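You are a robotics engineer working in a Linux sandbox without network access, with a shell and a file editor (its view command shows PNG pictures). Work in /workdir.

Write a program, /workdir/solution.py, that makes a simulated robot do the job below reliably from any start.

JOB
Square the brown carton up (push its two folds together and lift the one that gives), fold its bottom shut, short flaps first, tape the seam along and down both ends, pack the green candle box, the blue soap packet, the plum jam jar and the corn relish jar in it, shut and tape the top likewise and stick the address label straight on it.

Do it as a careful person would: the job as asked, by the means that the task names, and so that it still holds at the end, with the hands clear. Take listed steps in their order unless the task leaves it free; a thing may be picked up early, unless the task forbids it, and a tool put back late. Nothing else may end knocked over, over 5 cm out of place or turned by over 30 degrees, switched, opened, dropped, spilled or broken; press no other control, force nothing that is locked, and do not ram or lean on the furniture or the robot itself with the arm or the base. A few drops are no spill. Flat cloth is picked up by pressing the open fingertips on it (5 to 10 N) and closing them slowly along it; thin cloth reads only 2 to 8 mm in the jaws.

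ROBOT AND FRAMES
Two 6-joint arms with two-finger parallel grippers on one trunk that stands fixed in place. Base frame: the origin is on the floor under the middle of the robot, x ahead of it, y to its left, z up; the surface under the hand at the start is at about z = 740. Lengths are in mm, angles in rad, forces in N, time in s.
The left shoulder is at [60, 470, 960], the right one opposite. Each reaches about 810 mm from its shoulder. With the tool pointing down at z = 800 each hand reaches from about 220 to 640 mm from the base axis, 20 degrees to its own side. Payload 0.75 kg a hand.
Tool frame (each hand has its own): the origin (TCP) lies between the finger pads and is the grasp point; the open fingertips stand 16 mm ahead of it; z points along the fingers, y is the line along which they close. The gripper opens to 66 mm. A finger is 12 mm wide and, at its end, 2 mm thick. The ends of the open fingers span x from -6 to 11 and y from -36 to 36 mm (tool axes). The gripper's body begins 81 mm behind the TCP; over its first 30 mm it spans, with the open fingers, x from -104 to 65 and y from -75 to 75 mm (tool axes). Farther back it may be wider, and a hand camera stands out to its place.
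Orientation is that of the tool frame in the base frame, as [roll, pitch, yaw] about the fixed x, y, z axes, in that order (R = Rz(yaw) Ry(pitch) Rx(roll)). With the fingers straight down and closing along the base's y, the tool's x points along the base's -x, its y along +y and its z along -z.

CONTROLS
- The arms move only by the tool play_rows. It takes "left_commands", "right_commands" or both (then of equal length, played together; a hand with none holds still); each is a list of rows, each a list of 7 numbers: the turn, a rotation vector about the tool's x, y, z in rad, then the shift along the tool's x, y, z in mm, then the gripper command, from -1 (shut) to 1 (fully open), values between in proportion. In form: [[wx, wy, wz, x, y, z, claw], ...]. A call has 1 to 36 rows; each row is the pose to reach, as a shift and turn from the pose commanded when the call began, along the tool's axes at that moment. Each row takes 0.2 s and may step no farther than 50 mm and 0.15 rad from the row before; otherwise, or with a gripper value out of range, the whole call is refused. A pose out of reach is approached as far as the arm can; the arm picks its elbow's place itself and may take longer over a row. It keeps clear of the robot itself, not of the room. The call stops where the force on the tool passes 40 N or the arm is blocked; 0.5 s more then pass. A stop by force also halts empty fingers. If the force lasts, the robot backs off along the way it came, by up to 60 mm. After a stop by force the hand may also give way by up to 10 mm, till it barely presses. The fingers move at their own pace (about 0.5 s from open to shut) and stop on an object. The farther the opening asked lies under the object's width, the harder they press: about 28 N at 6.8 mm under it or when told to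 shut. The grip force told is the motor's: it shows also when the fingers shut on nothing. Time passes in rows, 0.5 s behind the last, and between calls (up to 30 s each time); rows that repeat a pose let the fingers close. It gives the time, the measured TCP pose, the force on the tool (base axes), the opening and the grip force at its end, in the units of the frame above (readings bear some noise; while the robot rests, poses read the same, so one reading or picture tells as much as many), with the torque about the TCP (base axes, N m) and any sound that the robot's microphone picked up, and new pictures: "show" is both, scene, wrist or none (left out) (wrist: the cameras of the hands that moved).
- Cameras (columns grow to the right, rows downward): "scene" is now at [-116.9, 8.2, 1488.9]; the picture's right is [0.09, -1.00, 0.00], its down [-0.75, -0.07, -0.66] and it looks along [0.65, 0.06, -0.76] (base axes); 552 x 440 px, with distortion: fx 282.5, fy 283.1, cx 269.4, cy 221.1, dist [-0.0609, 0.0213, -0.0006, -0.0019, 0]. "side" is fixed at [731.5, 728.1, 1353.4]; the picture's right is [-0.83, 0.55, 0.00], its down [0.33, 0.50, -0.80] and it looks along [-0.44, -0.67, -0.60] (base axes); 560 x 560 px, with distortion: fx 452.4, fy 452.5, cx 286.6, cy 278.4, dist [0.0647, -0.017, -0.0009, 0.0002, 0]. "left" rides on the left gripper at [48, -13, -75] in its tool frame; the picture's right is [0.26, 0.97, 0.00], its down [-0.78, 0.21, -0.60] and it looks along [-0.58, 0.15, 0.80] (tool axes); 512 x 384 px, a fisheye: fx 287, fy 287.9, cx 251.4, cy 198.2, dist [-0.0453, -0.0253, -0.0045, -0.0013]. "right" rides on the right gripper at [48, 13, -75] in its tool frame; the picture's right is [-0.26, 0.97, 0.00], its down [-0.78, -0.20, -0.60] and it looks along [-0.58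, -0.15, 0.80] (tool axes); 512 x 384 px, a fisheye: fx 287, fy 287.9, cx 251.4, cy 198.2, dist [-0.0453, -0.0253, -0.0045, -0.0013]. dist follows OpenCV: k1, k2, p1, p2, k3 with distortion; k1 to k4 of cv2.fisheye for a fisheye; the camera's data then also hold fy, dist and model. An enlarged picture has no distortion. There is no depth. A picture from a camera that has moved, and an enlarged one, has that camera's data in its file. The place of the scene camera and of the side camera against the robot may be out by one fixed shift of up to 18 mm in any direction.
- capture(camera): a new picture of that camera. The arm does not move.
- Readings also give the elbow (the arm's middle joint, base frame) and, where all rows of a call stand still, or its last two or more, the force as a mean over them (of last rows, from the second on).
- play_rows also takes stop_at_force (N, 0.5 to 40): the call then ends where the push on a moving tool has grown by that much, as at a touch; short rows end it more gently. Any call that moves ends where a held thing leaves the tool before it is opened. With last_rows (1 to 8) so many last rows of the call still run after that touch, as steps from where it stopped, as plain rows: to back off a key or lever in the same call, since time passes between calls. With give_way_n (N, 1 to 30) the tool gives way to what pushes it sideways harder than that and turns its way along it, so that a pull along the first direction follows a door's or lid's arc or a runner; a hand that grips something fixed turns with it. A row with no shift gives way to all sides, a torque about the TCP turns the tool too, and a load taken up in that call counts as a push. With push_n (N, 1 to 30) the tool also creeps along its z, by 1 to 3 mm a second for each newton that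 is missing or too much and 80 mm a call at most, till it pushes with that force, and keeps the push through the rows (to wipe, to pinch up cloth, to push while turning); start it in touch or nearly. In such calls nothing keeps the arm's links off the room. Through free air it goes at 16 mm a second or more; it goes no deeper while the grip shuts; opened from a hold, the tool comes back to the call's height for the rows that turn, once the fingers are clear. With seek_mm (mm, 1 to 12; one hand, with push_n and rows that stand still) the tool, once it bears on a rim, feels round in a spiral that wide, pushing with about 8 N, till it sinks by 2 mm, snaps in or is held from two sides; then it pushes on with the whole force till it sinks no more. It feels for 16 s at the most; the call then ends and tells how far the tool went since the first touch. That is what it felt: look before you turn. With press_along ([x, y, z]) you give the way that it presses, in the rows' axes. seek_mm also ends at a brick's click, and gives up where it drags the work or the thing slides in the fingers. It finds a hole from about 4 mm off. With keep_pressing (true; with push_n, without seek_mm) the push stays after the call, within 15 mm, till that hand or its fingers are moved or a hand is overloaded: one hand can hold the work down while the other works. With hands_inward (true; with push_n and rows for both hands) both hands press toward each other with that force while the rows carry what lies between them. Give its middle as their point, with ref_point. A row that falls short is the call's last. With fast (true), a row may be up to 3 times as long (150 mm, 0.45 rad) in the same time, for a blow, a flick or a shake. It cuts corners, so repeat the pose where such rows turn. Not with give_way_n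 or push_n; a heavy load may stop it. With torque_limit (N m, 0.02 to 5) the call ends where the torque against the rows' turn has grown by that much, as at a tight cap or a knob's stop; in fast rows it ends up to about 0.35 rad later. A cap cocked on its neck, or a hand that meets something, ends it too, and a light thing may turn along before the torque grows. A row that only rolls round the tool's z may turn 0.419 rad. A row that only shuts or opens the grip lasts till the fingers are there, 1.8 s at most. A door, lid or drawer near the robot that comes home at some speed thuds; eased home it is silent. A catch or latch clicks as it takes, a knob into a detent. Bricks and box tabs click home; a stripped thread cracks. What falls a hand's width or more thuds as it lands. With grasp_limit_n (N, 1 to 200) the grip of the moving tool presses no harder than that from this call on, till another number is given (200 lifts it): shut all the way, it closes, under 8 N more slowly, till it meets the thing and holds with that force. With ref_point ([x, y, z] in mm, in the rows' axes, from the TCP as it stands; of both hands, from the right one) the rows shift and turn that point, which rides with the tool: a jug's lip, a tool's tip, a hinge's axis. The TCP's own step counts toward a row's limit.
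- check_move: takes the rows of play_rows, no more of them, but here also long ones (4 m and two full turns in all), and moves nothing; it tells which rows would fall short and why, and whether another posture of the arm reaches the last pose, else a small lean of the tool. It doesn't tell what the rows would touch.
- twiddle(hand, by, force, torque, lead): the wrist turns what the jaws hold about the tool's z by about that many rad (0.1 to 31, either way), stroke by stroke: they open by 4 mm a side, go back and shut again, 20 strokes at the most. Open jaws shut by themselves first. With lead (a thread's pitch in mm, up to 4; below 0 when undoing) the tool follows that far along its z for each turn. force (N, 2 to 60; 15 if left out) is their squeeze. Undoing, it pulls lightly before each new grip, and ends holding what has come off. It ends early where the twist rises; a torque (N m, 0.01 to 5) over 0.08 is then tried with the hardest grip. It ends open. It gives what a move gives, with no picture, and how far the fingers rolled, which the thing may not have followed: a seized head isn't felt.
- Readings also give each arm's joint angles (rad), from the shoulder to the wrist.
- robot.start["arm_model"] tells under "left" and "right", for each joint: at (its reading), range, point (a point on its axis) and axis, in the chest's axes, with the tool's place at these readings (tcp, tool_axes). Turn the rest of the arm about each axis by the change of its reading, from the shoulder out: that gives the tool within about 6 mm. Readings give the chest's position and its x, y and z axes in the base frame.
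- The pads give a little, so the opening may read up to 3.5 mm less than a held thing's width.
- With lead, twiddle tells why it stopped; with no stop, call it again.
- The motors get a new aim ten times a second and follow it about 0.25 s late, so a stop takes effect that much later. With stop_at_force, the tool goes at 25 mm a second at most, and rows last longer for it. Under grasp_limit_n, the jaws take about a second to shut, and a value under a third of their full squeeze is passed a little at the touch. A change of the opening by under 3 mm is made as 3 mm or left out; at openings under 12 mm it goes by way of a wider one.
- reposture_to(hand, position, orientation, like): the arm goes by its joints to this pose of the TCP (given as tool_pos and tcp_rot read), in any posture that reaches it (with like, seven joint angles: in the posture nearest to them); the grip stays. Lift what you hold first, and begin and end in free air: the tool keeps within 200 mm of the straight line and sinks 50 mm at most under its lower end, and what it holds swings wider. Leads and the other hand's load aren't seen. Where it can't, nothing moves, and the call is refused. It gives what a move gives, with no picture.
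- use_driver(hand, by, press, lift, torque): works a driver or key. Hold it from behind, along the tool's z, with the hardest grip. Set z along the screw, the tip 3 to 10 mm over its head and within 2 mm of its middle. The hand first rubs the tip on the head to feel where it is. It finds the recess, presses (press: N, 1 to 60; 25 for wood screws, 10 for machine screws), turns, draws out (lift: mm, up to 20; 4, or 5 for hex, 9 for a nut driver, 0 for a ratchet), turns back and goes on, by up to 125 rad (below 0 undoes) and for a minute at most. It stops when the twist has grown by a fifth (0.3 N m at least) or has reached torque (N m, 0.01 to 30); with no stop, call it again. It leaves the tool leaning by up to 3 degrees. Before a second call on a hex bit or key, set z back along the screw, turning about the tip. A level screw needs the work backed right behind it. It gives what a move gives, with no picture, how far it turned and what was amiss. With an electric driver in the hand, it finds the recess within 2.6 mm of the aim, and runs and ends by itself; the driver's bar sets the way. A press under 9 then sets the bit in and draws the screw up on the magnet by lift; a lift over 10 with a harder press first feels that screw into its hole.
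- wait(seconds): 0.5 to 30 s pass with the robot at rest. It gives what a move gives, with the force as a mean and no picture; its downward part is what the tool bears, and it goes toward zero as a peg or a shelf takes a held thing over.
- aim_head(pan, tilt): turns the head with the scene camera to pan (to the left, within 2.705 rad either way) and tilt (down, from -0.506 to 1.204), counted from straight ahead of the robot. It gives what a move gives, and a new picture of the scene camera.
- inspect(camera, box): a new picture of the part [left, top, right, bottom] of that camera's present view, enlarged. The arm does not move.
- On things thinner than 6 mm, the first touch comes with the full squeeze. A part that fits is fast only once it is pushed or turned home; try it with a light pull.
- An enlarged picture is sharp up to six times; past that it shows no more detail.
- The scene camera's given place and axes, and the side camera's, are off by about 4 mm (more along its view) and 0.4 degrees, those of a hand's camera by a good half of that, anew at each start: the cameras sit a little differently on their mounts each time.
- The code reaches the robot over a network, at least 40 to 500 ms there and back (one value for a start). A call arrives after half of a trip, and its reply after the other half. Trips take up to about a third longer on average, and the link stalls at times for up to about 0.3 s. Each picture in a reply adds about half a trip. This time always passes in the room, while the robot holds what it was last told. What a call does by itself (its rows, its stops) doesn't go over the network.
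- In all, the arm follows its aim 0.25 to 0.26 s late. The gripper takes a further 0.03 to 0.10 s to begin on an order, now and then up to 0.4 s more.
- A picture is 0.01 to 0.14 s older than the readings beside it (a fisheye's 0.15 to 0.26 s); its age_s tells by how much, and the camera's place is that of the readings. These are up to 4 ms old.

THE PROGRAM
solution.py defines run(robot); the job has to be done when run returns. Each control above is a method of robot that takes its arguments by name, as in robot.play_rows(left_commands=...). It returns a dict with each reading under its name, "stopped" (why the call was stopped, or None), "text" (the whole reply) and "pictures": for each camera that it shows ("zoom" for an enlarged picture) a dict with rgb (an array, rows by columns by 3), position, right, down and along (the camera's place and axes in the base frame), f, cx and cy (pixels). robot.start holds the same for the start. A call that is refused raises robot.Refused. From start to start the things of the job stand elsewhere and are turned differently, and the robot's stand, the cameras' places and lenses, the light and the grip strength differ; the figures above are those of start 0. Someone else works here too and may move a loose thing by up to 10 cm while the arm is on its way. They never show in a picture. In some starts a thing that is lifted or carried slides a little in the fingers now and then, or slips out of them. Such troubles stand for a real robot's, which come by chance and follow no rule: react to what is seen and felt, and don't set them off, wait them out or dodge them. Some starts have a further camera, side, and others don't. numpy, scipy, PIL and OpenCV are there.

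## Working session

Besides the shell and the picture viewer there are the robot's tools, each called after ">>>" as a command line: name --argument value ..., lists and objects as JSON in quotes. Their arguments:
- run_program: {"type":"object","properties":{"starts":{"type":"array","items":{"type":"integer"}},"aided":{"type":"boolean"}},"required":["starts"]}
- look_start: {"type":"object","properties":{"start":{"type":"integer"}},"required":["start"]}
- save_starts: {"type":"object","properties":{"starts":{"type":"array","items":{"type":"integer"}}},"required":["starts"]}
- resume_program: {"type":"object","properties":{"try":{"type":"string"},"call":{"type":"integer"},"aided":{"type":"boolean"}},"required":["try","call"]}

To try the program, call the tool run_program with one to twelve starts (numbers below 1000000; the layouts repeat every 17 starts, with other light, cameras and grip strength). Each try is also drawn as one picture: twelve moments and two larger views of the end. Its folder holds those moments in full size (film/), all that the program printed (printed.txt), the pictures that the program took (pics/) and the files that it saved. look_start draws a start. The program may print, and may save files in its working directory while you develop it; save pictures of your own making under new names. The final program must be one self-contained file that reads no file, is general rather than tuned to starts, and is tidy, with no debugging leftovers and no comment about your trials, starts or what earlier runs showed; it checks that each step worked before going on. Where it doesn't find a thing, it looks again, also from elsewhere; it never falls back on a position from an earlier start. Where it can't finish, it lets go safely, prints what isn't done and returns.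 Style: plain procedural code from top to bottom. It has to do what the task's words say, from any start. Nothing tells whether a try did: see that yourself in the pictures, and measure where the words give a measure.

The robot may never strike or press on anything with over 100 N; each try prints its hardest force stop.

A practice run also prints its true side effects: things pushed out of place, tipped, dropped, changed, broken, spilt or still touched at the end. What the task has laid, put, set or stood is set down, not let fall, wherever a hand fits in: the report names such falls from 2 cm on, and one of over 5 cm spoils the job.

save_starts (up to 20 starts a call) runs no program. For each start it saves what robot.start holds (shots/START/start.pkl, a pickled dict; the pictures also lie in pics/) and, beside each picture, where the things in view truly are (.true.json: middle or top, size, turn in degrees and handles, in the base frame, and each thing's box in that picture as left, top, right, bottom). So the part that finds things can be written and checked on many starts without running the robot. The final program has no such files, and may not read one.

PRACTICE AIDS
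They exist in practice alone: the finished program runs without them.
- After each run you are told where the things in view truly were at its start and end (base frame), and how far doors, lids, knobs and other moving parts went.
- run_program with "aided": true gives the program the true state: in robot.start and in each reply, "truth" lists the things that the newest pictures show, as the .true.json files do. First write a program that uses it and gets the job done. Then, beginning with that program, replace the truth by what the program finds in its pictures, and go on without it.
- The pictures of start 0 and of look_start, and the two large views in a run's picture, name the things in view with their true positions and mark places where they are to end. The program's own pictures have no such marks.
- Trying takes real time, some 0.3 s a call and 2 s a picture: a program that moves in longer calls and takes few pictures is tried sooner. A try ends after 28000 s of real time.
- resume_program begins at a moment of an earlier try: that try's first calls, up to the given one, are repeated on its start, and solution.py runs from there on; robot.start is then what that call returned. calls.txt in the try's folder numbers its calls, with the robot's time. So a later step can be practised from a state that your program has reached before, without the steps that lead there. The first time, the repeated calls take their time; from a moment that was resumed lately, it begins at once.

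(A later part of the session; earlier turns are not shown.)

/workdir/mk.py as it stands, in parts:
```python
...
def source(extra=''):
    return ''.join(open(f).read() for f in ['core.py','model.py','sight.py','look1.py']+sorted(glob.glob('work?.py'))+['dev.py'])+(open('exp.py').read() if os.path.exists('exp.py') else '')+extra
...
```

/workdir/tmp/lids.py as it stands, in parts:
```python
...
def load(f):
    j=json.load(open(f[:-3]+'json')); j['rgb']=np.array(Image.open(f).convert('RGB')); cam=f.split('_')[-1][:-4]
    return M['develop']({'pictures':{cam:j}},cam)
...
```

```bash
cd /workdir && sed -n 150,300p look1.py && sed -n 95,344p work3.py
```

```text
    signs = evidence(picture, like_flat_card(picture) if flat else like_card(picture))
    found = [locate(picture, signs, lambda x: carton_parts(state, x), [carton_guess(yaw, wall) for yaw in yaws],
                    spread, reach) for wall in walls]
    return max(found, key=lambda f: f[2])


def look_at_carton(yaws=(0, -12, 12), walls=(0,), reach=130, hands_free=False):
    for picture in views_of(WORLD['blocks']['carton'][0], 290, hands_free):
        x, match, _ = find_carton(picture, yaws, walls, reach)
        saw_carton(x, match)
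        if match > 0.5:
            set_box(middle=x[:2], u=heading(x[3]), wall=x[4])
            return picture
        yaws, walls, reach = range(-48, 49, 12), (0, -20, 20), reach + 60
    raise Trouble('the carton is not to be seen')


def likeliest(picture, changes, yaws=(0,)):
    """Of some changes that may have come over the carton, the first, unless a picture speaks for another."""
    before, marks = WORLD['box'], []
    for change in changes:
        WORLD['box'] = {**before, **change}
        marks.append(find_carton(picture, yaws, (0,), 30 * len(yaws))[2])
    WORLD['box'] = before
    log('   marks', np.round(marks))
    marks[0] += 0.08 * abs(marks[0])
    return changes[int(np.argmax(marks))]


def set_thing(name, x):
    centre, R = thing_frame(name, x)
    WORLD['things'][name] = centre, x[2]
    if name == 'address label':
        WORLD['blocks']['feeder'] = block(centre + R @ [0, 14, -37], [120, 142, 78], R)
    elif name == 'leaflet':
        WORLD['blocks'][name] = block(centre + R @ turn(Y, -54) @ [0, 0, -30], [336, 426, 66], R @ turn(Y, -54))
    else:
        WORLD['blocks'][name] = block(centre, GOODS.get(name, (307, 125, 58)), R)


def is_round(name):
    return 'jar' in name and not WORLD['fallen'].get(name)


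def find(picture, name, place, yaws, reach):
    """Look for a thing round a place in a picture, note it if it is there, and say how well it matches."""
    likeness = LOOKS[name][2](picture)
    signs = 2 * likeness - 1 if name == 'address label' else evidence(picture, likeness)
    if 'jar' in name:
        centre, yaw = WORLD['things']['red tape gun']
        signs = np.minimum(signs, 1 - silhouette(picture, thing_parts('red tape gun', [*centre[:2], yaw])))
    if name in GOODS and WORLD['box']['state'] != 'lying':
        signs = np.maximum(signs, silhouette(picture, carton_parts(WORLD['box']['state'], carton_guess())) - 1)
    x, match, _ = locate(picture, signs, lambda x: thing_parts(name, x), [(*place[:2], yaw) for yaw in yaws],
                         [30, 30, 0.1 if is_round(name) else 15], reach)
    saw_thing(name, x, match)
    if name == 'address label':
        match -= 0.3  # the bare feeder has white on it too
    if match > 0.3:
        set_thing(name, x)
    return match


def turns_of(name, yaw):
    if name == 'red tape gun':
        return range(-266, 90, 16)
    return [0] if is_round(name) else yaw + np.arange(-80, 81, 16) / (1 if name in GOODS else 1.6)


def look_for(names, place, half, yaw=0):
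    for number, picture in enumerate(views_of(place, half, True)):
        names = [name for name in names if find(picture, name, place, turns_of(
            name, WORLD['things'].get(name, (place, yaw))[1]), (1.2 + 0.45 * number) * half) <= 0.3]
        if not names:
            return
    WORLD['lost'] = names[0] if names[0] in WORLD['things'] else None
    raise Trouble(f'the {names[0]} is not to be seen')


def look_at(name):
    look_for([name], WORLD['things'][name][0], 260 if name == 'red tape gun' else 180)


def look_how_it_lies(name):
    """Find a thing that may have fallen over; from above, the hand's camera tells where its top is."""
    def found(picture, fallen, reach):
        WORLD['fallen'][name] = fallen
        return find(picture, name, WORLD['things'][name][0], turns_of(name, 0), reach) > 0.3

    def top_seen(picture, yaw):
        centre, R = thing_frame(name, [*WORLD['things'][name][0][:2], yaw])
        return sample(FALLS[name][3](picture), project(picture, centre + FALLS[name][2] @ R.T)[None]).mean()

    for view in views_of(WORLD['things'][name][0], 300, True):
        if found(view, False, 400) or found(view, True, 400):
            centre = WORLD['things'][name][0]
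            above = view_from_hand('left', centre, (centre - shoulder('left')) * [1, 1, 0] / 2500 - Z, 260)
            if found(above, False, 90) and top_seen(above, WORLD['things'][name][1]) > 0.6:
                log('   top', top_seen(above, WORLD['things'][name][1]))
                return
            log('   top', top_seen(above, WORLD['things'][name][1]))
            if found(above, True, 90):
                centre, yaw = WORLD['things'][name]
                log('   ends', top_seen(above, yaw), top_seen(above, yaw + 180))
                if name in GOODS and top_seen(above, yaw + 180) > top_seen(above, yaw):
                    set_thing(name, [*centre[:2], yaw + 180])
                return
    raise Trouble(f'the {name} is not to be seen')


def look_at_goods():
    if WORLD['lost'] in FALLS:
        look_how_it_lies(WORLD['lost'])
    WORLD['lost'] = None
    names = [name for name in ('red tape gun', *GOODS) if name in WORLD['blocks']]
    places = np.array([WORLD['things'][name][0] for name in names])
    if names:
        look_for(names, (places.min(0) + places.max(0)) / 2, 300)


def look_from_hand(name):
    """Where the left hand's camera does not see a thing close by, the head looks for it."""
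    centre, yaw = WORLD['things'][name]
    match = find(glance('left'), name, centre, [yaw], 30)
    if match < (0.3 if np.linalg.norm(WORLD['things'][name][0] - centre) < 12 else 0.6):
        set_thing(name, [*centre[:2], yaw])
        if WORLD.pop('confirmed', None) != name:
            park('left')
            look_at_goods()
            WORLD['confirmed'] = np.linalg.norm(WORLD['things'][name][0] - centre) < 8 and name


def choose_station():
    WORLD['station'] = np.array([np.clip(WORLD['box']['middle'][0] - 55, 365, 392), 5, TABLE])


def survey():
    """Find everything on the table."""
    WORLD.update(blocks={}, things={}, lost=None)
    CASTS.clear()
    park(*HANDS)
    view = develop(LINK['robot'].aim_head(pan=0.0, tilt=0.9), 'scene')
    WORLD['view'] = {key: view[key] for key in ('position', 'axes', 'f', 'middle', 'size')}
    set_box(state='lying', middle=on_plane(view, view['middle'] + [0, 20], TABLE), u=Y, wall=2.2, folds=[0, 0, 0, 0])
    look_at_carton(range(-30, 31, 15), reach=250, hands_free=True)
    look_at_carton()
    middle = WORLD['box']['middle']
    look_for(['red tape gun', *GOODS], middle + [60, 390, 0], 340, -90)
    look_for(['address label'], middle + [100, -300, 75], 260, -90)
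    look_for(['leaflet'], middle + [360, 0, 130], 420)
    choose_station()
        across = unit((keys['left'][b - 1][0] - keys['right'][b - 1][0]) * [1, 1, 0])
        for h in HANDS:
            inward[h] = -SIDE[h] * across
            ARM[h]['force'] = 8 * inward[h]
        play({h: [shifted(key, fix[h]) for key in k[a:b]] for h, k in keys.items()}, step=8, bend=5)
        note(f'key {b}'); peek()
    set_box(state='upright', folds=[0, 0, 0, 0], wall=180 - WORLD['box']['wall'],
            middle=WORLD['station'] + plan[0] * Y, u=heading(plan[1]))
    ease(*HANDS)
    play({h: [shifted(aim(h), up * Z - out * inward[h]) for out, up in ((13, 0), (14, 0), (18, 60), (45, 85))]
          for h in HANDS}, step=10)


def spreading_keys(side, swing, flip):
    """The shut fingers lay a long flap outward from inside; it springs half way back."""
    R = slanting(swing - 90 * side, 30, flip)
    keys = [tips_at(on_long_flap(side, 0, 62, fold) - side * box_axes()[1] * 9 * cosd(fold), R, 0)
            for fold in (22, 10, 0, -15, -30, -45, -60, -75, -82)]
    return [shifted(keys[0], 70 * Z), *keys, shifted(keys[-1], 110 * Z)]


def spread_flaps():
    keys = approach({h: lambda h=h: [spreading_keys(SIDE[h], swing, flip) for swing in (0, 25, -25) for flip in (1, -1)]
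                     for h in HANDS}, look_at_carton, ('carton',))
    play({h: k[1:-1] for h, k in keys.items()}, step=9)
    note('spread'); peek()
    play({h: k[-1:] for h, k in keys.items()}, step=14)
    set_box(folds=[-40, 0, -40, 0])
    look_at_carton()
    park('right')


def grip_on(name, yaw, pitch):
    """The key that has a good between the open jaws, with the camera's side toward yaw."""
    centre, height = WORLD['things'][name][0], GOODS[name][2]
    return tips_at(centre + (height / 2 - 6 - 0.57 * height) * Z, leaning(heading(yaw), pitch), OPEN)


def grips_on(name, pitch):
    yaws = range(0, 360, 30) if is_round(name) else WORLD['things'][name][1] + np.array([0, 180])
    return [grip_on(name, yaw, pitch) for yaw in yaws]


def righting_options(centre, yaw):
    """The hand takes a lying jar from the side of its lid, and leans over to the other side with it."""
    def keys(pitch, swing, flip):
        way = [(centre + up * Z, leaning(heading(yaw + share * swing), 90 * share - pitch, flip), 0)
               for share, up in ((0, 2), (0, 25), (0.25, 35), (0.5, 40), (0.75, 40), (1, 35), (1, 7))]
        ends = [shifted(key, -65 * key[1][:, 2], OPEN) for key in (way[0], way[-1])]
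        return [ends[0], shifted(way[0], 0, OPEN), *way[1:], ends[1]]

    return [keys(pitch, swing, flip) for pitch in (45, 32) for swing in (0, 60, -60, 120, -120) for flip in (1, -1)]


def roomy_place(name):
    """The nearest place and yaw from which a lying jar can be stood up."""
    centre, yaw = WORLD['things'][name]
    for shift in sorted(((x, y, 0) for x in range(-70, 211, 70) for y in range(-120, 121, 60)), key=np.linalg.norm):
        if min(distance_to_block(centre + shift, other) for key, other in WORLD['blocks'].items() if key != name) > 50:
            for swing in (0, 60, -60, 120, -120):
                if rate('left', righting_options(centre + shift, yaw + swing), ('arm', name))[0] > (31 if any(shift) else 25):
                    return np.array(shift), swing
    raise Trouble(f'there is no room to stand the {name} up')


def stand_jar_up(name):
    """Where the hand has no room to lean, the jar is only laid elsewhere at first."""
    def carrying_options():
        ends = [(k, (k[0] + shift, turn(Z, swing) @ k[1], 0)) for pitch in (0, 15, -15) for k in grips_on(name, pitch)]
        return [[shifted(a, 70 * Z), a, shifted(a, 85 * Z, 0), shifted(b, 85 * Z), b, shifted(b, 70 * Z, OPEN)]
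                for a, b in ends]

    shift, swing = roomy_place(name)
    log('   option: room', shift, swing)
    keys = grip(name, carrying_options if shift.any() or swing else lambda: righting_options(*WORLD['things'][name]),
                GOODS[name][1])
    move('left', *keys[2:-2], step=12); see_gun(name)
    lower_to(keys[-2]); see_gun(name)
    let_go(OPEN)
    WORLD['lost'] = name
    move('left', keys[-1], step=12)
    park('left')
    look_at_goods()


def take(name, options):
    for _ in range(4):
        if not WORLD['fallen'].get(name):
            break
        stand_jar_up(name)
    else:
        raise Trouble(f'the {name} does not stay upright')
    keys = grip(name, options, GOODS[name][1])
    position, R, _ = keys[1]
    centre, half, turned = WORLD['blocks'].pop(name)
    ARM['left']['load'] = np.array([[*R.T @ (centre + s * (half[0] - half[1]) * turned[:, 0] - position),
                                     np.hypot(half[1], half[2])] for s in (1, -1)])
    return keys


def lower_to(key):
    """A good that has slid in the fingers meets the table early, so the last of the way is felt."""
    above = min(42, aim('left')[0][2] - key[0][2])
    move('left', shifted(key, above * Z), step=12)
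    feel({'left': -Z}, above + 1, 3.5)


def let_go(opening):
    ARM['left']['load'] = WORLD['held'] = None
    jaws('left', opening)


def room_at(name, point, low_keys):
    """The room that a good at this point leaves to the carton, to the hand that packs it and to the left hand's keys."""
    half, turned = np.array(GOODS[name]) / 2, turn(Z, WORLD['things'][name][1])
    station = block(WORLD['station'] + 14 * Y, [LONG + 80, SHORT + 84, 400], turn(Z, 39))
    spread = block(WORLD['station'] + 20 * Y, [LONG + 10, SHORT + 120, 400], turn(Z, 44))
    return min(distance_to_block(point, station) - half[0], distance_to_block(point, spread) - 42,
               *[hand_room(shifted(key, 0, 0), (point, half, turned)) for key in low_keys])


def free_place(name, low_keys):
    """The nearest place out of the way among the other things, and how high a good is lifted to it."""
    start, radius = WORLD['things'][name][0], np.hypot(*GOODS[name][:2]) / 2 - 8 * ('jar' in name)
    front = min(WORLD['things'][good][0][0] for good in GOODS)
    gun = WORLD['things']['red tape gun'][0]
    found = []
    for x in np.arange(max(front, 240), gun[0], 15):
        for y in np.arange(start[1], gun[1] + 160, 15):
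            place = np.array([x, y, start[2]])
            room = np.min([distance_to_block(np.linspace(start, place, 12), other) - radius
                           for key, other in WORLD['blocks'].items() if key != name], 0)
            lift = 7 if room.min() >= min(12, room[0]) else 85
            cost = (np.linalg.norm(place - start) + lift + 20 * max(0, 35 - room_at(name, place, low_keys))
                    + 20 * max(0, 35 - room[-1]))
            found.append((cost, place, lift))
    return min(found, key=lambda f: f[0])[1:]


def set_aside(name, low_keys):
    def options():
        place, lift = free_place(name, low_keys)
        way = place - WORLD['things'][name][0]
        return [[shifted(k, 70 * Z), k, shifted(k, lift * Z, 0), (k[0] + way + lift * Z, turn(Z, swing) @ k[1], 0),
                 (k[0] + way, turn(Z, swing) @ k[1], 0)]
                for swing in (0, 50) for pitch in (0, 12, -12) for k in grips_on(name, pitch)]

    keys = take(name, options)
    centre, yaw = WORLD['things'][name]
    place = centre + keys[-1][0] - keys[1][0]
    log('   option: slide', name, centre[:2], place[:2], (keys[2][0] - keys[1][0])[2], [round(room_at(name, p, low_keys)) for p in (centre, place)])
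    move('left', *keys[2:-1], step=12)
    lower_to(keys[-1])
    let_go(OPEN)
    set_thing(name, [*place[:2], yaw + angle_between(keys[1][1], keys[-1][1])])
    nudge('left', 80 * Z)


def clear_goods():
    """Set those goods aside that stand where the carton is made up."""
    low_keys = [flipping_keys('left', 15, yaw, 0, 0, 0, 1)[-1] for yaw in (24, 34)]
    if WORLD['box']['wall'] < 60:
        low_keys += fold_path('left', [2], fold_ways()['left'])[1:3]
    for name in sorted(GOODS, key=lambda name: -WORLD['things'][name][0][1]):
        if room_at(name, WORLD['things'][name][0], low_keys) <= 8:
            set_aside(name, low_keys)


def draw_open_carton(middle, yaw):
    """The right hand pinches the near flap from above and draws the carton there."""
    def keys(lean, flip):
        def key(middle, u, opening):
            n = np.cross(Z, u)
            point = middle - (LONG / 2 + 2) * u - 40 * n + (RIM['upright'] - TABLE + 56) * Z
            return tips_at(point, axes(n * sind(lean) - Z * cosd(lean), flip * u), opening)

        pinch, there = key(WORLD['box']['middle'], WORLD['box']['u'], 50), key(middle, heading(yaw), 0)
        return [shifted(pinch, 50 * Z), pinch, there, shifted(there, 0, 50), shifted(there, 60 * Z, 50)]

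    park('left')
    way = approach({'right': lambda: [keys(lean, flip) for lean in (0, 12) for flip in (1, -1)]}, look_at_carton)['right']
    move('right', way[1], step=15)
    jaws('right', 0)
    if not 1 < gap('right') < 7:
        raise Trouble('the near flap is not between the fingers')
    move('right', way[2], step=9)
    set_box(middle=middle, u=heading(yaw))
    jaws('right', 50)
    move('right', way[-1])
    park('right')
    look_at_carton()


def free_grips(name, least):
    """Ways to lift a good, empty where the carton is in the way; close to its flaps, the hand may lean away."""
    centre, half, R = WORLD['blocks']['carton']
    close = 'jar' not in name and distance_to_block(WORLD['things'][name][0], (centre, half, R)) < 70
    carton = centre, half + 20 * X, R  # the upright short flaps do not give way as the long ones do
    return [[shifted(k, 70 * Z), k, shifted(k, 110 * Z, 0)] if hand_room(k, carton) > least and (close or not more) else []
            for more in (0, 18) for k in grips_on(name, PLACES[name][4] + more)]


def fetch_out(name):
    """Draw the carton away from a good, as far as the feeder allows, and set the good aside."""
    wall = np.linspace(at(-LONG / 2, -SHORT / 2, -50), at(LONG / 2, -SHORT / 2, -50), 9)
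    way = max([0] + [way for way in range(20, 101, 10)
                     if distance_to_block(wall - way * Y, WORLD['blocks']['feeder']).min() > 18])
    draw_open_carton(WORLD['box']['middle'] - way * Y, yaw_of(WORLD['box']['u']))
    set_aside(name, [])
    park('left')


def packing_keys(name, pitch, offset):
    """Boxes go in tilted, so that the hand keeps off the back flap."""
    a, b, c, tilt, _ = PLACES[name]
    u = WORLD['box']['u']
    keys = []
    for inward, up, least in ((1, 185, 20), (1, 110, 10), (0.5, 50, 0), (0.3, 6, 0), (0, 0, 0)):
        R = turn(u, -max(tilt, least)) @ leaning(u, pitch)
        rise = GOODS[name][2] / 2 * cosd(tilt) + GOODS[name][1] / 2 * sind(tilt) + 4
        keys.append((at(a, b + inward * 1.6 * tilt, FLOOR + c + rise + up) + R @ offset, R, 0))
    return keys


def pack(name):
    (middle, yaw), least = taping_place(), -16
    if rate('left', free_grips(name, least))[1] is None:
        fetch_out(name)
        least = -40
    if np.linalg.norm(WORLD['box']['middle'] - middle) > 30 or abs(yaw_of(WORLD['box']['u']) - yaw) > 10:
        draw_open_carton(middle, yaw)
    keys = take(name, lambda: free_grips(name, least))
    pitch = np.degrees(np.arcsin(keys[1][1][2, 0]))
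    note('gripped')
    offset = keys[1][1].T @ (keys[1][0] - WORLD['things'][name][0])
    move('left', keys[2], step=20)
    keys = approach({'left': lambda: [packing_keys(name, pitch, offset)]}, look_at_carton)['left']
    try:
        move('left', *keys[1:3], step=16)
        settle('left')
        move('left', *keys[3:], step=7)
    except Trouble as trouble:
        print(f'{name}: {trouble}')
    note('placed'); peek()
    if (pose('left')[0] - keys[-1][0])[2] > (27 if gap('left') > 20 else 60):
        raise Trouble(f'the {name} has not gone into its place')
    let_go(min(OPEN, GOODS[name][1] + 14))
    withdraw('left', 35, step=10)
    move('left', *[shifted(k, 0, aim('left')[2]) for k in keys[1::-1]], step=20)
    see_goods()
```

```bash
cd /workdir && grep -n "load" core.py && sed -n '/^def play(/,/^def move(/p' core.py && sed -n '/^def rate(/,/^def park(/p' core.py
```

```text
233:                     'friction': np.array([1, 1, 0.8, 1, 0.9, 1]), 'load': None, 'force': np.zeros(3)}
283:            if 'held thing' not in reply['stopped'] or any(ARM[h]['load'] is not None for h in path):
400:    """Centres and radii of the balls that stand for the arm and its load in the postures Q."""
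408:    if ARM[hand]['load'] is not None:
409:        balls = np.vstack([balls, ARM[hand]['load']])
def play(keys, step=25.0, bend=6.0, **options):
    """Move through {hand: [key, ...]}, by at most step mm and bend degrees a row."""
    count = max(len(k) for k in keys.values())
    wanted = divide({h: [aim(h), *k, *[k[-1]] * (count - len(k))] for h, k in keys.items()},
                    step, bend)
    planned = {h: commands_for(h, k) for h, k in wanted.items()}
    path = divide({h: p[0] for h, p in planned.items()}, 49.0, 8.45)
    total = len(next(iter(path.values())))
    size = int(np.ceil(total / np.ceil(total / 36)))
    ARM.update({h: p[1] for h, p in planned.items()})
    for first in range(0, total, size):
        rows = {}
        for h in path:
            p0, R0 = ARM[h]['command']
            part = path[h][first:first + size]
            rows[h + '_commands'] = [[*map(float, (*rotvec(R0.T @ R), *R0.T @ (p - p0))),
                                      float(np.clip(w / 33 - 1, -1, 1))] for p, R, w in part]
            ARM[h]['command'] = part[-1][:2]
        reply = LINK['reply'] = LINK['robot'].play_rows(**rows, **options)
        LINK['heard'] = LINK.get('heard', '') + ''.join(
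            line for line in reply['text'].split('\n') if 'heard' in line)
        short = [h for h in path if h + ' hand out of reach' in reply['text']]
        idle = {h: [aim(h)] for h in HANDS if h not in path}
        for h in HANDS if reply['stopped'] else short:
            adopt(h)
        if short:
            raise Trouble(f'the {short[0]} hand fell short')
        if reply['stopped']:
            if 'held thing' not in reply['stopped'] or any(ARM[h]['load'] is not None for h in path):
                raise Trouble(reply['stopped'])
            row = first + int(reply['stopped'].split('row ')[1].split()[0].strip(':')) - 1
            return play({**idle, **{h: k[row * len(k) // total:] for h, k in wanted.items()}}, step, bend, **options)


def move(hand, *keys, **options):
def rate(hand, options, skip=('carton', 'arm'), held=False):
    """Of some lists of keys, the one with most to spare: its marks, number and first posture.

    With held, the arm has to begin in the kind of posture that it has now.
    """
    found = [(-1000, None, None)]
    for i, keys in enumerate(options):
        for q in postures(hand, *keys[0][:2]) if keys else ():
            change = np.abs(q - ARM[hand]['q'])
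            Q = None if held and change[3:].max() > 1.5 else trace(hand, keys, q)
            if Q is None:
                continue
            room = clearances(hand, Q, max(k[2] for k in keys), skip)
            room['table'] = 2.5 * room['table'] + 15
            room = np.min(list(room.values()))
            spare = min(0.2, *map(joint_margin, Q))
            bent = min(0.35, np.abs(Q[:, 4]).min(), 1.5 * (Q[:, 2].min() - CRANK))
            found.append((50 * spare + 30 * bent + min(room, 15) - 0.25 * change.sum() - 0.1 * i, i, q))
    return max(found, key=lambda f: f[0])


def choose(hand, options, skip=('carton', 'arm'), held=False):
    _, number, q = rate(hand, options, skip, held)
    if q is None:
        raise Trouble(f'the {hand} hand cannot get at its work')
    return number, q


def room_along(hand, keys, thing):
    """How far the arm keeps from a thing along the keys."""
    Q = trace(hand, keys, choose(hand, [keys])[1])
    return clearances(hand, Q, max(k[2] for k in keys))[thing].min()


def joint_line(a, b):
    """Postures from a to b; while the wrist is nearly straight, it is the only joint to move."""
    nodes = [a, b]
    if a[4] * b[4] < 0 or abs(a[4]) < 0.1:
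        q = a if abs(a[4]) < 0.25 else a + (b - a) * a[4] / (a[4] - b[4])
        nodes[1:1] = [np.r_[q[:4], np.clip(end[4], -0.25, 0.25), q[5]] for end in (a, b)]
    line = np.vstack([np.linspace(p, q, int(max(*np.abs(q - p) / 0.07, np.abs(q - p)[:3].sum() / 0.1)) + 2)[1:]
                      for p, q in zip(nodes, nodes[1:])])
    return line[np.abs(line[:, 4]) > 0.001]


def free_way(hand, goal, opening):
    """Postures that lead round the things to the goal posture."""
    start, rng, best = ARM[hand]['q'], np.random.default_rng(0), None
    room_start, room_goal = clearance(hand, [start, goal], opening).T[:, :, None] - 2
    for i in range(500):
        spread = min(0.5, 0.1 + i / 300) * np.array([0.7, 0.6, 0.7, 1, 1, 1])
        vias = [np.clip(start + (goal - start) * t + rng.normal([0, -0.15, 0, 0, 0, 0], spread),
                        LIMITS[:, 0] + 0.1, LIMITS[:, 1] - 0.1)
                for t in ([], [0.5], [0.1, 0.9])[min(i, 1 + i % 2)]]
        nodes = [start, *vias, goal]
        path = np.vstack([joint_line(a, b) for a, b in zip(nodes, nodes[1:])])
        need = np.minimum(25, np.minimum(room_start + 60 * np.abs(path - start).max(1),
                                         room_goal + 60 * np.abs(path - goal).max(1)))
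        lack = max(0, (need - clearance(hand, path, opening)).max())
        twist = np.abs(np.diff(path[:, 3]))[np.abs(path[1:, 4]) < 0.2].sum()
        cost = len(path) + 20 * lack + 8 * twist
        if best is None or cost < best[0]:
            best = cost, lack, path
        if best[1] == 0 and (i == 0 or i > 40):
            break
    if best[1] > 15:
        raise Trouble(f'no free way for the {hand} hand')
    return best[2]


def travel(hand, goal, opening, step=48):
    """Go round the things to the goal posture."""
    ARM[hand]['bias'] = np.zeros(6)
    for _ in range(5):
        path = free_way(hand, goal, max(opening, aim(hand)[2]))
        try:
            move(hand, *[(*forward(hand, q), opening) for q in path], step=step, bend=8)
        except Trouble as trouble:
            if 'fell short' not in str(trouble):
                raise
        if np.abs(joints(hand) - goal).max() < 0.3:
            return
        ARM[hand]['q'] = read_posture(hand)
    raise Trouble(f'the {hand} arm does not take the posture')


def approach(options, look, skip=('carton', 'arm')):
    """Bring each hand to the start of its best list of keys, look again, and return the lists.

    options gives each hand a function that makes the lists from what was last seen.
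    """
    for _ in range(4):
        picked = {}
        for hand, make in options.items():
            lists = make()
            picked[hand], q = choose(hand, lists, skip)
            travel(hand, q, lists[picked[hand]][0][2])
        look()
        keys = {hand: make()[picked[hand]] for hand, make in options.items()}
        if all(k and np.linalg.norm(k[0][0] - aim(h)[0]) < 18 and trace(h, k, ARM[h]['q']) is not None
               for h, k in keys.items()):
            play({h: k[:1] for h, k in keys.items()})
            settle(*keys)
            return keys
    raise Trouble('the work does not stay put')


def bend_elbow(hand):
    """An outstretched arm has to be drawn in by its joints."""
    q = joints(hand) - ARM[hand]['offset']
    q = q + (0.8 - q[2]) * np.array([0, -0.6, 1, 0, -0.4, 0])
    position, R = forward(hand, q)
    LINK['reply'] = LINK['robot'].reposture_to(hand=hand, position=position.tolist(), like=np.insert(q, 2, 0).tolist(),
                                               orientation=Rotation.from_matrix(R).as_euler('xyz').tolist())
    adopt(hand)


def park(*hands):
```

```bash
cd /workdir && cat tmp/fl.sh tmp/lids.py && sed -n '/^def view_from_hand/,/^def find_carton/p' look1.py | head -90; sed -n '/^def put_gun_back/,/^def tape_seam/p' work2.py | head -60; grep -n "^GOODS\|^PLACES" -A3 *.py | grep -v "final\|fallback\|solution" | head -20
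```

```text
for d in runs/$1_*$2; do echo "##### $d"; awk '/== tip|== flip/{f=1} f' $d/log.txt | grep -v "option [0-9]\|\] gun l\|saw \(candle\|soap\)" | awk '/as (usual|fallen)/{a=$0; sub(/.*as /,"",a); next} /saw /{ if(a!=""){sub(/err.*/,""); print $0, a}; a=""; next} {print}' | sed "s/'centre': //; s/'foot_top_z'/z/; s/'handles.*}//; s/\.0//g; s/'//g; s/  */ /g" | cut -c1-150; done
import sys,glob,json,numpy as np; from PIL import Image
sys.path.insert(0,'/workdir'); import mk
M={}; exec(compile(mk.source('\nSTAGES=[]\n'),'sol','exec'),M); M['saw_thing']=lambda *a:None; W=M['WORLD']
def load(f):
    j=json.load(open(f[:-3]+'json')); j['rgb']=np.array(Image.open(f).convert('RGB')); cam=f.split('_')[-1][:-4]
    return M['develop']({'pictures':{cam:j}},cam)
def begin(d):
    M['CASTS'].clear(); W.update(blocks={},things={},fallen=set(),box={'state':'lying'}); zs=sorted(glob.glob(d+'/pics/*zoom.png')); load(zs[0])
    ls=sorted(glob.glob(d+'/pics/*left.png')); load(ls[1])
    for f in zs[2:5]:
        p=load(f); place=M['on_plane'](p,p['size']/2,770)
        if place[1]>200: break
    for n in ('red tape gun','plum jam jar','corn relish jar'): M['find'](p,n,place,M['turns_of'](n,-90),400)
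    return p
if __name__=='__main__':
  for d in sorted(glob.glob('runs/145_*')+glob.glob('runs/137_*')):
    p=begin(d); out=d[-3:]
    for n in ('plum jam jar','corn relish jar'):
        if n not in W['things']: continue
        c=W['things'][n][0]; v=M['unit']((p['position']-c)*[1,1,0])
        for P in (c+M['drum'](0,0,16,33,33), np.array([c+24*M['turn'](M['Z'],a)@v+[0,0,28] for a in range(-40,41,10)]), np.array([c+24*M['turn'](M['Z'],a)@v+[0,0,z] for a in range(-60,61,10) for z in (15,-20)])):
            px=M['project'](p,P)[None]; out+=' |'+' '.join(f'{np.median(M["sample"](p[k],px)):5.2f}' for k in ('red','yellow','light'))
        out+='   '
    print(out)
def view_from_hand(hand, point, direction, distance):
    found = viewing_postures(hand, point, direction, 0.15, distance)
    travel(hand, min(found, key=lambda q: np.abs(q - ARM[hand]['q']).sum()), OPEN)
    picture = glance(hand)
    park(hand)
    return picture


def views_of(point, half, hands_free):
    """Ever wider views from the head, then views from the nearer hand."""
    for wider in (1, 1.33, 1.75):
        yield zoom(point, wider * half)
    if hands_free:
        hand = 'left' if point[1] > 0 else 'right'
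        for direction in (-Z, -Z - 0.5 * SIDE[hand] * Y):
            yield view_from_hand(hand, point, direction + (point - shoulder(hand)) * [1, 1, 0] / 1200, 340)


def most_unlike(found, count):
    picked = [found[0]]
    while len(picked) < count:
        picked.append(found[np.argmax(np.min([np.linalg.norm((found - q) / found.std(0), axis=1) for q in picked], 0))])
    return sorted(picked, key=lambda q: q[5])


def camera_error(picture, pivot, parts, guess, doubt):
    """How the camera would have to be moved to see the carton where it was thought to be."""
    return fit(picture, evidence(picture, like_flat_card(picture)),
               lambda x: list((np.array(parts) - pivot - x[:3]) @ spin(x[3:]) + pivot),
               guess, [40, 40, 40, 6, 6, 6], [reach for reach in (40, 30, 20, 12, 8, 5, 4, 4) if reach <= doubt])


def solve_errors(views, parts):
    """Put what the cameras see down to the joints' offsets, the mounts and the carton's own place."""
    columns = {'left': slice(0, 12), 'right': slice(12, 24), 'scene': slice(24, 30)}
    spread = np.array([0.7, 0.2, 0.2, 2, 2, 2, 2, 2, 2, 0.3, 0.3, 0.3] * 2 + [8, 8, 8, 0.3, 0.3, 0.3, 50, 50, 5])
    errors = np.zeros(33)
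    for doubt in (40, 20, 8):
        normal, right, good = np.diag(spread**-2), np.zeros(33), []
        for camera, picture, pivot, influence in views:
            slopes = np.zeros((6, 33))
            slopes[:, columns[camera]] = influence
            slopes[:, 30:] = -np.c_[np.eye(6)[:, :2], np.r_[np.radians(np.cross(Z, pivot - WORLD['box']['middle'])), Z]]
            error, certainty, match = camera_error(picture, pivot, parts, slopes @ errors, doubt)
            if doubt == 8: log('   view', camera, error, error - slopes @ errors, round(match, 2))
            if match > 0.6:
                certainty = np.linalg.inv(np.linalg.inv(certainty) + np.diag([0.5, 0.5, 0.5, 0.15, 0.15, 0.15])**2)
                normal += slopes.T @ certainty @ slopes
                right += slopes.T @ certainty @ error
                good.append(camera)
        errors = np.linalg.solve(normal, right)
    if min(good.count(hand) for hand in HANDS) < 3:
        raise Trouble('the cameras do not agree on the carton')
    return {camera: errors[part] for camera, part in columns.items()}


def calibrate():
    """Each hand's camera and the head look at the flat carton, so that all three agree on places."""
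    middle, views = WORLD['box']['middle'], []
    for hand in HANDS:
        for q in most_unlike(viewing_postures(hand, middle, -Z, 0.4, 330), 5):
            travel(hand, q, OPEN)
            views.append((hand, glance(hand), reading(hand)[0], influences(hand, joints(hand))))
        park(hand)
    picture = look_at_carton()
    if np.linalg.norm(WORLD['box']['middle'] - middle) > 8:
        raise Trouble('the carton was moved')
    views.append(('scene', picture, picture['position'], np.eye(6)))
    ERRORS.update(solve_errors(views, carton_parts('lying', carton_guess())))
    for hand in HANDS:
        offset = ARM[hand]['offset'] = np.radians(ERRORS[hand][:6])
        q = ARM[hand]['q'] + offset
        ARM[hand].update(q=q, target=ARM[hand]['target'] + offset, aim=(*forward(hand, q), OPEN))
    look_at_carton()
    look_at_goods()
    look_at('address label')
    look_for(['leaflet'], WORLD['things']['leaflet'][0], 340)


def carton_guess(yaw=0, wall=0):
    box = WORLD['box']
    return np.r_[box['middle'], yaw_of(box['u']) + yaw, box['wall'] + wall, box['folds'],
                 [90 * (box['state'] == 'upright')] * 4]


def find_carton(picture, yaws, walls, reach):
def put_gun_back():
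    centre, yaw = WORLD['things']['red tape gun'] = WORLD['gun home']
    move('left', lowering_keys()[1], step=25, bend=4.5)
    settle('left')
    look_at_held_gun()
    keys = lowering_keys()
    move('left', *keys[1:3], step=25, bend=4.5)
    move('left', *keys[3:], step=12, bend=4.5)
    set_thing('red tape gun', [*centre[:2], yaw])
    let_go(54)
    nudge('left', 80 * Z)


def is_bare(picture, places):
    """Tape is redder than the card to either side of it, and less yellow where it glares; places are (a, c)."""
    def excess(colour):
        on, beside = (np.median(sample(picture[colour], project(picture, np.array(
            [[at(a, b, c) for b in across] for a, c in places]))), 1) for across in (range(-14, 15, 4), (-60, -45, 45, 60)))
        return on - beside

    signs = excess('red') - np.minimum(excess('yellow'), 0) / 3
    log('   tape', (100 * signs).round())
    return signs < 0.035


def bare_places():
    """The head looks at the seam and the near end, the left hand at the far end."""
    u, n = box_axes()
    tab = np.array([(LONG / 2 + CARD, c) for c in (-10, -21, -32)])
    far_end = view_from_hand('left', at(LONG / 2, 0, -20), -u - 0.7 * n - 0.8 * Z, 220)
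    park('right')
    return np.r_[is_bare(look_at_carton(), [*tab * [-1, 1], *[(a, 1) for a in SEAM]]),
                 is_bare(far_end, tab)]


def bottom_is_up():
    """Either way up the carton has the same outline, so the tape has to tell."""
    top = RIM['standing'] + 1 - RIM[WORLD['box']['state']]
    return is_bare(look_at_carton(), [(a, top) for a in SEAM]).mean() < 0.35


def tape_seam():
--
--
--
--
--
--
--
--
--
--
--
--
--
--
model.py:9:GOODS = {'green candle box': (100, 40, 40), 'blue soap packet': (70, 45, 30),
model.py-10-         'plum jam jar': (52, 52, 67), 'corn relish jar': (52, 52, 67)}
model.py-11-
model.py-12-
--
--
```

```bash
cd /workdir && export OMP_NUM_THREADS=1 && grep -n "'load'" model.py look1.py work?.py | cut -c1-140; grep -n "^WORLD" core.py model.py; cat > tmp/fp.py <<'E'
import sys,glob,pickle,numpy as np; from PIL import Image, ImageDraw
sys.path.insert(0,'/workdir'); import mk
M={}; exec(compile(mk.source('\nSTAGES=[]\n'),'sol','exec'),M); M['saw_thing']=lambda *a:None; M['log']=lambda *a:None; W=M['WORLD']
if '_find' in M: M['find']=M['_find']
def items(runs='146'):
    for f in sorted(glob.glob(f'runs/{runs}_start*/fall.pkl')):
        with open(f,'rb') as h:
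            while True:
                try: c,n,p,w,t=pickle.load(h)
                except EOFError: break
                yield f.split('/')[1][-3:],c,n,p,w,{x['name']:x for x in t}
if __name__=='__main__':
    tiles=[]
    for s,c,n,p,w,t in items():
        x=t.get(n); print(s,c,n[:9],p['size'],round(p['f']),x and (np.round(x['centre']).tolist(),x['yaw'],x['tilt']))
        if x and p['size'][0]==680:
            u,v=M['project'](p,np.array(x['centre'],float)).astype(int); r=60 if 'jar' in n else 200
            im=Image.fromarray(p['rgb']).crop((u-r,v-r,u+r,v+r)).resize((240,240)); ImageDraw.Draw(im).text((2,2),f"{s} {c} {x['tilt']}",fill=(0,0,255)); tiles.append(im)
    m=Image.new('RGB',(240*6,240*((len(tiles)+5)//6)))
    for i,t in enumerate(tiles): m.paste(t,(i%6*240,i//6*240))
    m.save('tmp/m.png')
E
python3 tmp/fp.py | awk '{$1=$1};1' | sed 's/\.0//g' | head -120
```

```text
work2.py:148:    ARM['left']['load'] = np.c_[(GUN_BALLS[:, :3] - GRIP) @ HELD.T, GUN_BALLS[:, 3]]
work3.py:190:    ARM['left']['load'] = np.array([[*R.T @ (centre + s * (half[0] - half[1]) * turned[:, 0] - position),
work3.py:203:    ARM['left']['load'] = WORLD['held'] = None
work5.py:19:    if ARM['left']['load'] is None or gap('left') < 12:
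work5.py:36:        name, ARM['left']['load'] = WORLD['held'][0], None
core.py:24:WORLD = {}  # what has been seen
257 67 plum jam [552 443] 747 ([335, 312, 766], -29, 90)
257 71 plum jam [680 480] 260 ([335, 312, 766], -29, 90)
257 72 plum jam [552 443] 840 ([335, 312, 766], -29, 90)
257 75 plum jam [680 480] 260 ([335, 312, 766], -29, 90)
257 102 plum jam [552 443] 755 ([335, 372, 766], -29, 90)
257 106 plum jam [680 480] 260 ([335, 372, 766], -29, 90)
257 107 plum jam [552 443] 840 ([335, 372, 766], -29, 90)
257 111 plum jam [680 480] 260 ([335, 372, 766], -29, 90)
257 131 plum jam [552 443] 750 ([341, 374, 773], -71, 0)
257 135 plum jam [680 480] 260 ([341, 374, 773], -71, 0)
257 167 corn reli [552 443] 785 ([381, 226, 765], -140, 90)
257 171 corn reli [680 480] 260 ([381, 226, 765], -140, 90)
257 172 corn reli [552 443] 843 ([381, 226, 765], -140, 90)
257 175 corn reli [680 480] 260 ([381, 226, 765], -140, 90)
257 200 corn reli [552 443] 789 ([310, 216, 766], -20, 90)
257 204 corn reli [680 480] 260 ([310, 216, 766], -20, 90)
257 205 corn reli [552 443] 835 ([310, 216, 766], -20, 90)
257 208 corn reli [680 480] 260 ([310, 216, 766], -20, 90)
257 232 corn reli [552 443] 745 ([320, 214, 766], 41, 90)
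257 236 corn reli [680 480] 260 ([320, 214, 766], 41, 90)
257 237 corn reli [552 443] 835 ([320, 214, 766], 41, 90)
257 240 corn reli [680 480] 260 ([320, 214, 766], 41, 90)
257 261 corn reli [552 443] 752 ([315, 216, 773], 13, 0)
257 265 corn reli [680 480] 260 ([315, 216, 773], 13, 0)
257 308 red tape [552 443] 828 ([460, 424, 780], -67, 153)
257 312 red tape [680 480] 260 ([460, 424, 780], -67, 153)
257 313 red tape [552 443] 622 ([460, 424, 780], -67, 153)
257 317 red tape [680 480] 260 ([460, 424, 780], -67, 153)
257 318 red tape [552 443] 475 ([460, 424, 780], -67, 153)
257 322 red tape [680 480] 260 ([460, 424, 780], -67, 153)
257 326 red tape [680 480] 260 ([460, 424, 780], -67, 153)
257 330 red tape [680 480] 260 ([460, 424, 780], -67, 153)
257 337 red tape [552 443] 811 ([460, 424, 780], -67, 153)
257 341 red tape [680 480] 260 ([460, 424, 780], -67, 153)
257 342 red tape [552 443] 610 ([460, 424, 780], -67, 153)
257 346 red tape [680 480] 260 ([460, 424, 780], -67, 153)
257 347 red tape [552 443] 466 ([460, 424, 780], -67, 153)
257 351 red tape [680 480] 260 ([460, 424, 780], -67, 153)
257 352 red tape [552 443] 792 ([460, 424, 780], -67, 153)
257 355 red tape [680 480] 260 ([460, 424, 780], -67, 153)
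257 357 red tape [552 443] 788 ([460, 424, 780], -67, 153)
257 360 red tape [680 480] 260 ([460, 424, 780], -67, 153)
257 369 red tape [552 443] 788 ([467, 424, 779], -62, 156)
257 372 red tape [680 480] 260 ([467, 424, 779], -62, 156)
257 374 red tape [552 443] 792 ([467, 424, 779], -62, 156)
257 377 red tape [680 480] 260 ([467, 424, 779], -62, 156)
257 384 red tape [552 443] 788 ([477, 423, 767], -66, 176)
257 387 red tape [680 480] 260 ([477, 423, 767], -66, 176)
257 393 red tape [552 443] 797 ([489, 423, 767], -71, 176)
257 396 red tape [680 480] 260 ([493, 424, 768], -72, 174)
257 398 red tape [552 443] 797 ([493, 425, 767], -72, 175)
257 401 red tape [680 480] 260 ([495, 426, 767], -72, 175)
257 410 red tape [552 443] 792 ([486, 431, 767], -81, 175)
257 413 red tape [680 480] 260 ([489, 432, 768], -82, 174)
257 432 red tape [552 443] 833 ([478, 447, 769], -83, 0)
257 436 red tape [680 480] 260 ([478, 447, 769], -83, 0)
265 66 plum jam [552 443] 754 ([332, 329, 766], 151, 90)
265 70 plum jam [680 480] 260 ([332, 329, 766], 151, 90)
265 71 plum jam [552 443] 841 ([332, 329, 766], 151, 90)
265 74 plum jam [680 480] 260 ([332, 329, 766], 151, 90)
265 90 plum jam [552 443] 751 ([459, 79, 26], 43, 90)
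265 91 plum jam [552 443] 562 ([459, 79, 26], 43, 90)
265 92 plum jam [552 443] 426 ([459, 79, 26], 43, 90)
265 96 plum jam [680 480] 260 ([459, 79, 26], 43, 90)
265 100 plum jam [680 480] 260 ([459, 79, 26], 43, 90)
265 127 corn reli [552 443] 761 ([332, 149, 766], -29, 90)
265 131 corn reli [680 480] 260 ([332, 149, 766], -29, 90)
265 132 plum jam [552 443] 841 ([459, 79, 26], 43, 90)
265 133 plum jam [552 443] 630 ([459, 79, 26], 43, 90)
265 134 plum jam [552 443] 476 ([459, 79, 26], 43, 90)
265 138 plum jam [680 480] 260 ([459, 79, 26], 43, 90)
265 142 plum jam [680 480] 260 ([459, 79, 26], 43, 90)
265 161 plum jam [552 443] 751 ([459, 79, 26], 43, 90)
265 162 plum jam [552 443] 562 ([459, 79, 26], 43, 90)
265 163 plum jam [552 443] 426 ([459, 79, 26], 43, 90)
265 167 plum jam [680 480] 260 ([459, 79, 26], 43, 90)
265 171 plum jam [680 480] 260 ([459, 79, 26], 43, 90)
265 178 plum jam [552 443] 751 ([459, 79, 26], 43, 90)
265 179 plum jam [552 443] 562 ([459, 79, 26], 43, 90)
265 180 plum jam [552 443] 426 ([459, 79, 26], 43, 90)
265 184 plum jam [680 480] 260 ([459, 79, 26], 43, 90)
265 188 plum jam [680 480] 260 ([459, 79, 26], 43, 90)
266 67 plum jam [552 443] 708 ([281, 441, 766], 149, 90)
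266 71 plum jam [680 480] 260 ([281, 441, 766], 149, 90)
266 72 plum jam [552 443] 783 ([281, 441, 766], 149, 90)
266 75 plum jam [680 480] 260 ([281, 441, 766], 149, 90)
266 102 plum jam [552 443] 712 ([350, 558, 766], 149, 90)
266 106 plum jam [680 480] 260 ([350, 558, 766], 149, 90)
266 107 plum jam [552 443] 779 ([350, 558, 766], 149, 90)
266 110 plum jam [680 480] 260 ([350, 558, 766], 149, 90)
266 133 plum jam [552 443] 746 ([351, 558, 773], -3, 0)
266 137 plum jam [680 480] 260 ([351, 558, 773], -3, 0)
266 167 corn reli [552 443] 713 ([278, 313, 766], -71, 90)
266 171 corn reli [680 480] 260 ([278, 313, 766], -71, 90)
266 172 corn reli [552 443] 779 ([278, 313, 766], -71, 90)
266 190 corn reli [552 443] 774 ([278, 313, 766], -71, 90)
266 208 red tape [552 443] 827 ([508, 425, 768], 69, 174)
266 212 red tape [680 480] 260 ([508, 425, 767], 69, 175)
266 213 red tape [552 443] 779 ([506, 425, 767], 69, 175)
266 214 red tape [552 443] 587 ([507, 425, 767], 69, 176)
266 215 red tape [552 443] 732 ([506, 425, 767], 69, 174)
266 216 red tape [552 443] 558 ([506, 425, 767], 69, 174)
266 217 red tape [552 443] 426 ([507, 424, 767], 69, 176)
266 220 red tape [680 480] 260 ([504, 425, 767], 68, 175)
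266 225 red tape [552 443] 779 ([509, 426, 767], 66, 176)
266 226 red tape [552 443] 587 ([509, 426, 767], 66, 176)
271 76 plum jam [552 443] 714 ([278, 461, 766], 153, 90)
271 80 plum jam [680 480] 260 ([278, 461, 766], 153, 90)
271 81 plum jam [552 443] 808 ([278, 461, 766], 153, 90)
271 90 plum jam [680 480] 260 ([278, 461, 766], 153, 90)
271 114 plum jam [552 443] 718 ([352, 458, 766], 154, 90)
271 118 plum jam [680 480] 260 ([352, 458, 766], 154, 90)
271 119 plum jam [552 443] 802 ([352, 458, 766], 154, 90)
271 123 plum jam [680 480] 260 ([352, 458, 766], 154, 90)
271 144 plum jam [552 443] 755 ([351, 454, 773], -148, 0)
271 148 plum jam [680 480] 260 ([351, 454, 773], -148, 0)
271 180 corn reli [552 443] 681 ([253, 385, 766], 26, 90)
271 184 corn reli [680 480] 260 ([253, 385, 766], 26, 90)
271 185 corn reli [552 443] 802 ([253, 385, 766], 26, 90)
271 203 corn reli [552 443] 771 ([253, 385, 766], 26, 90)
```

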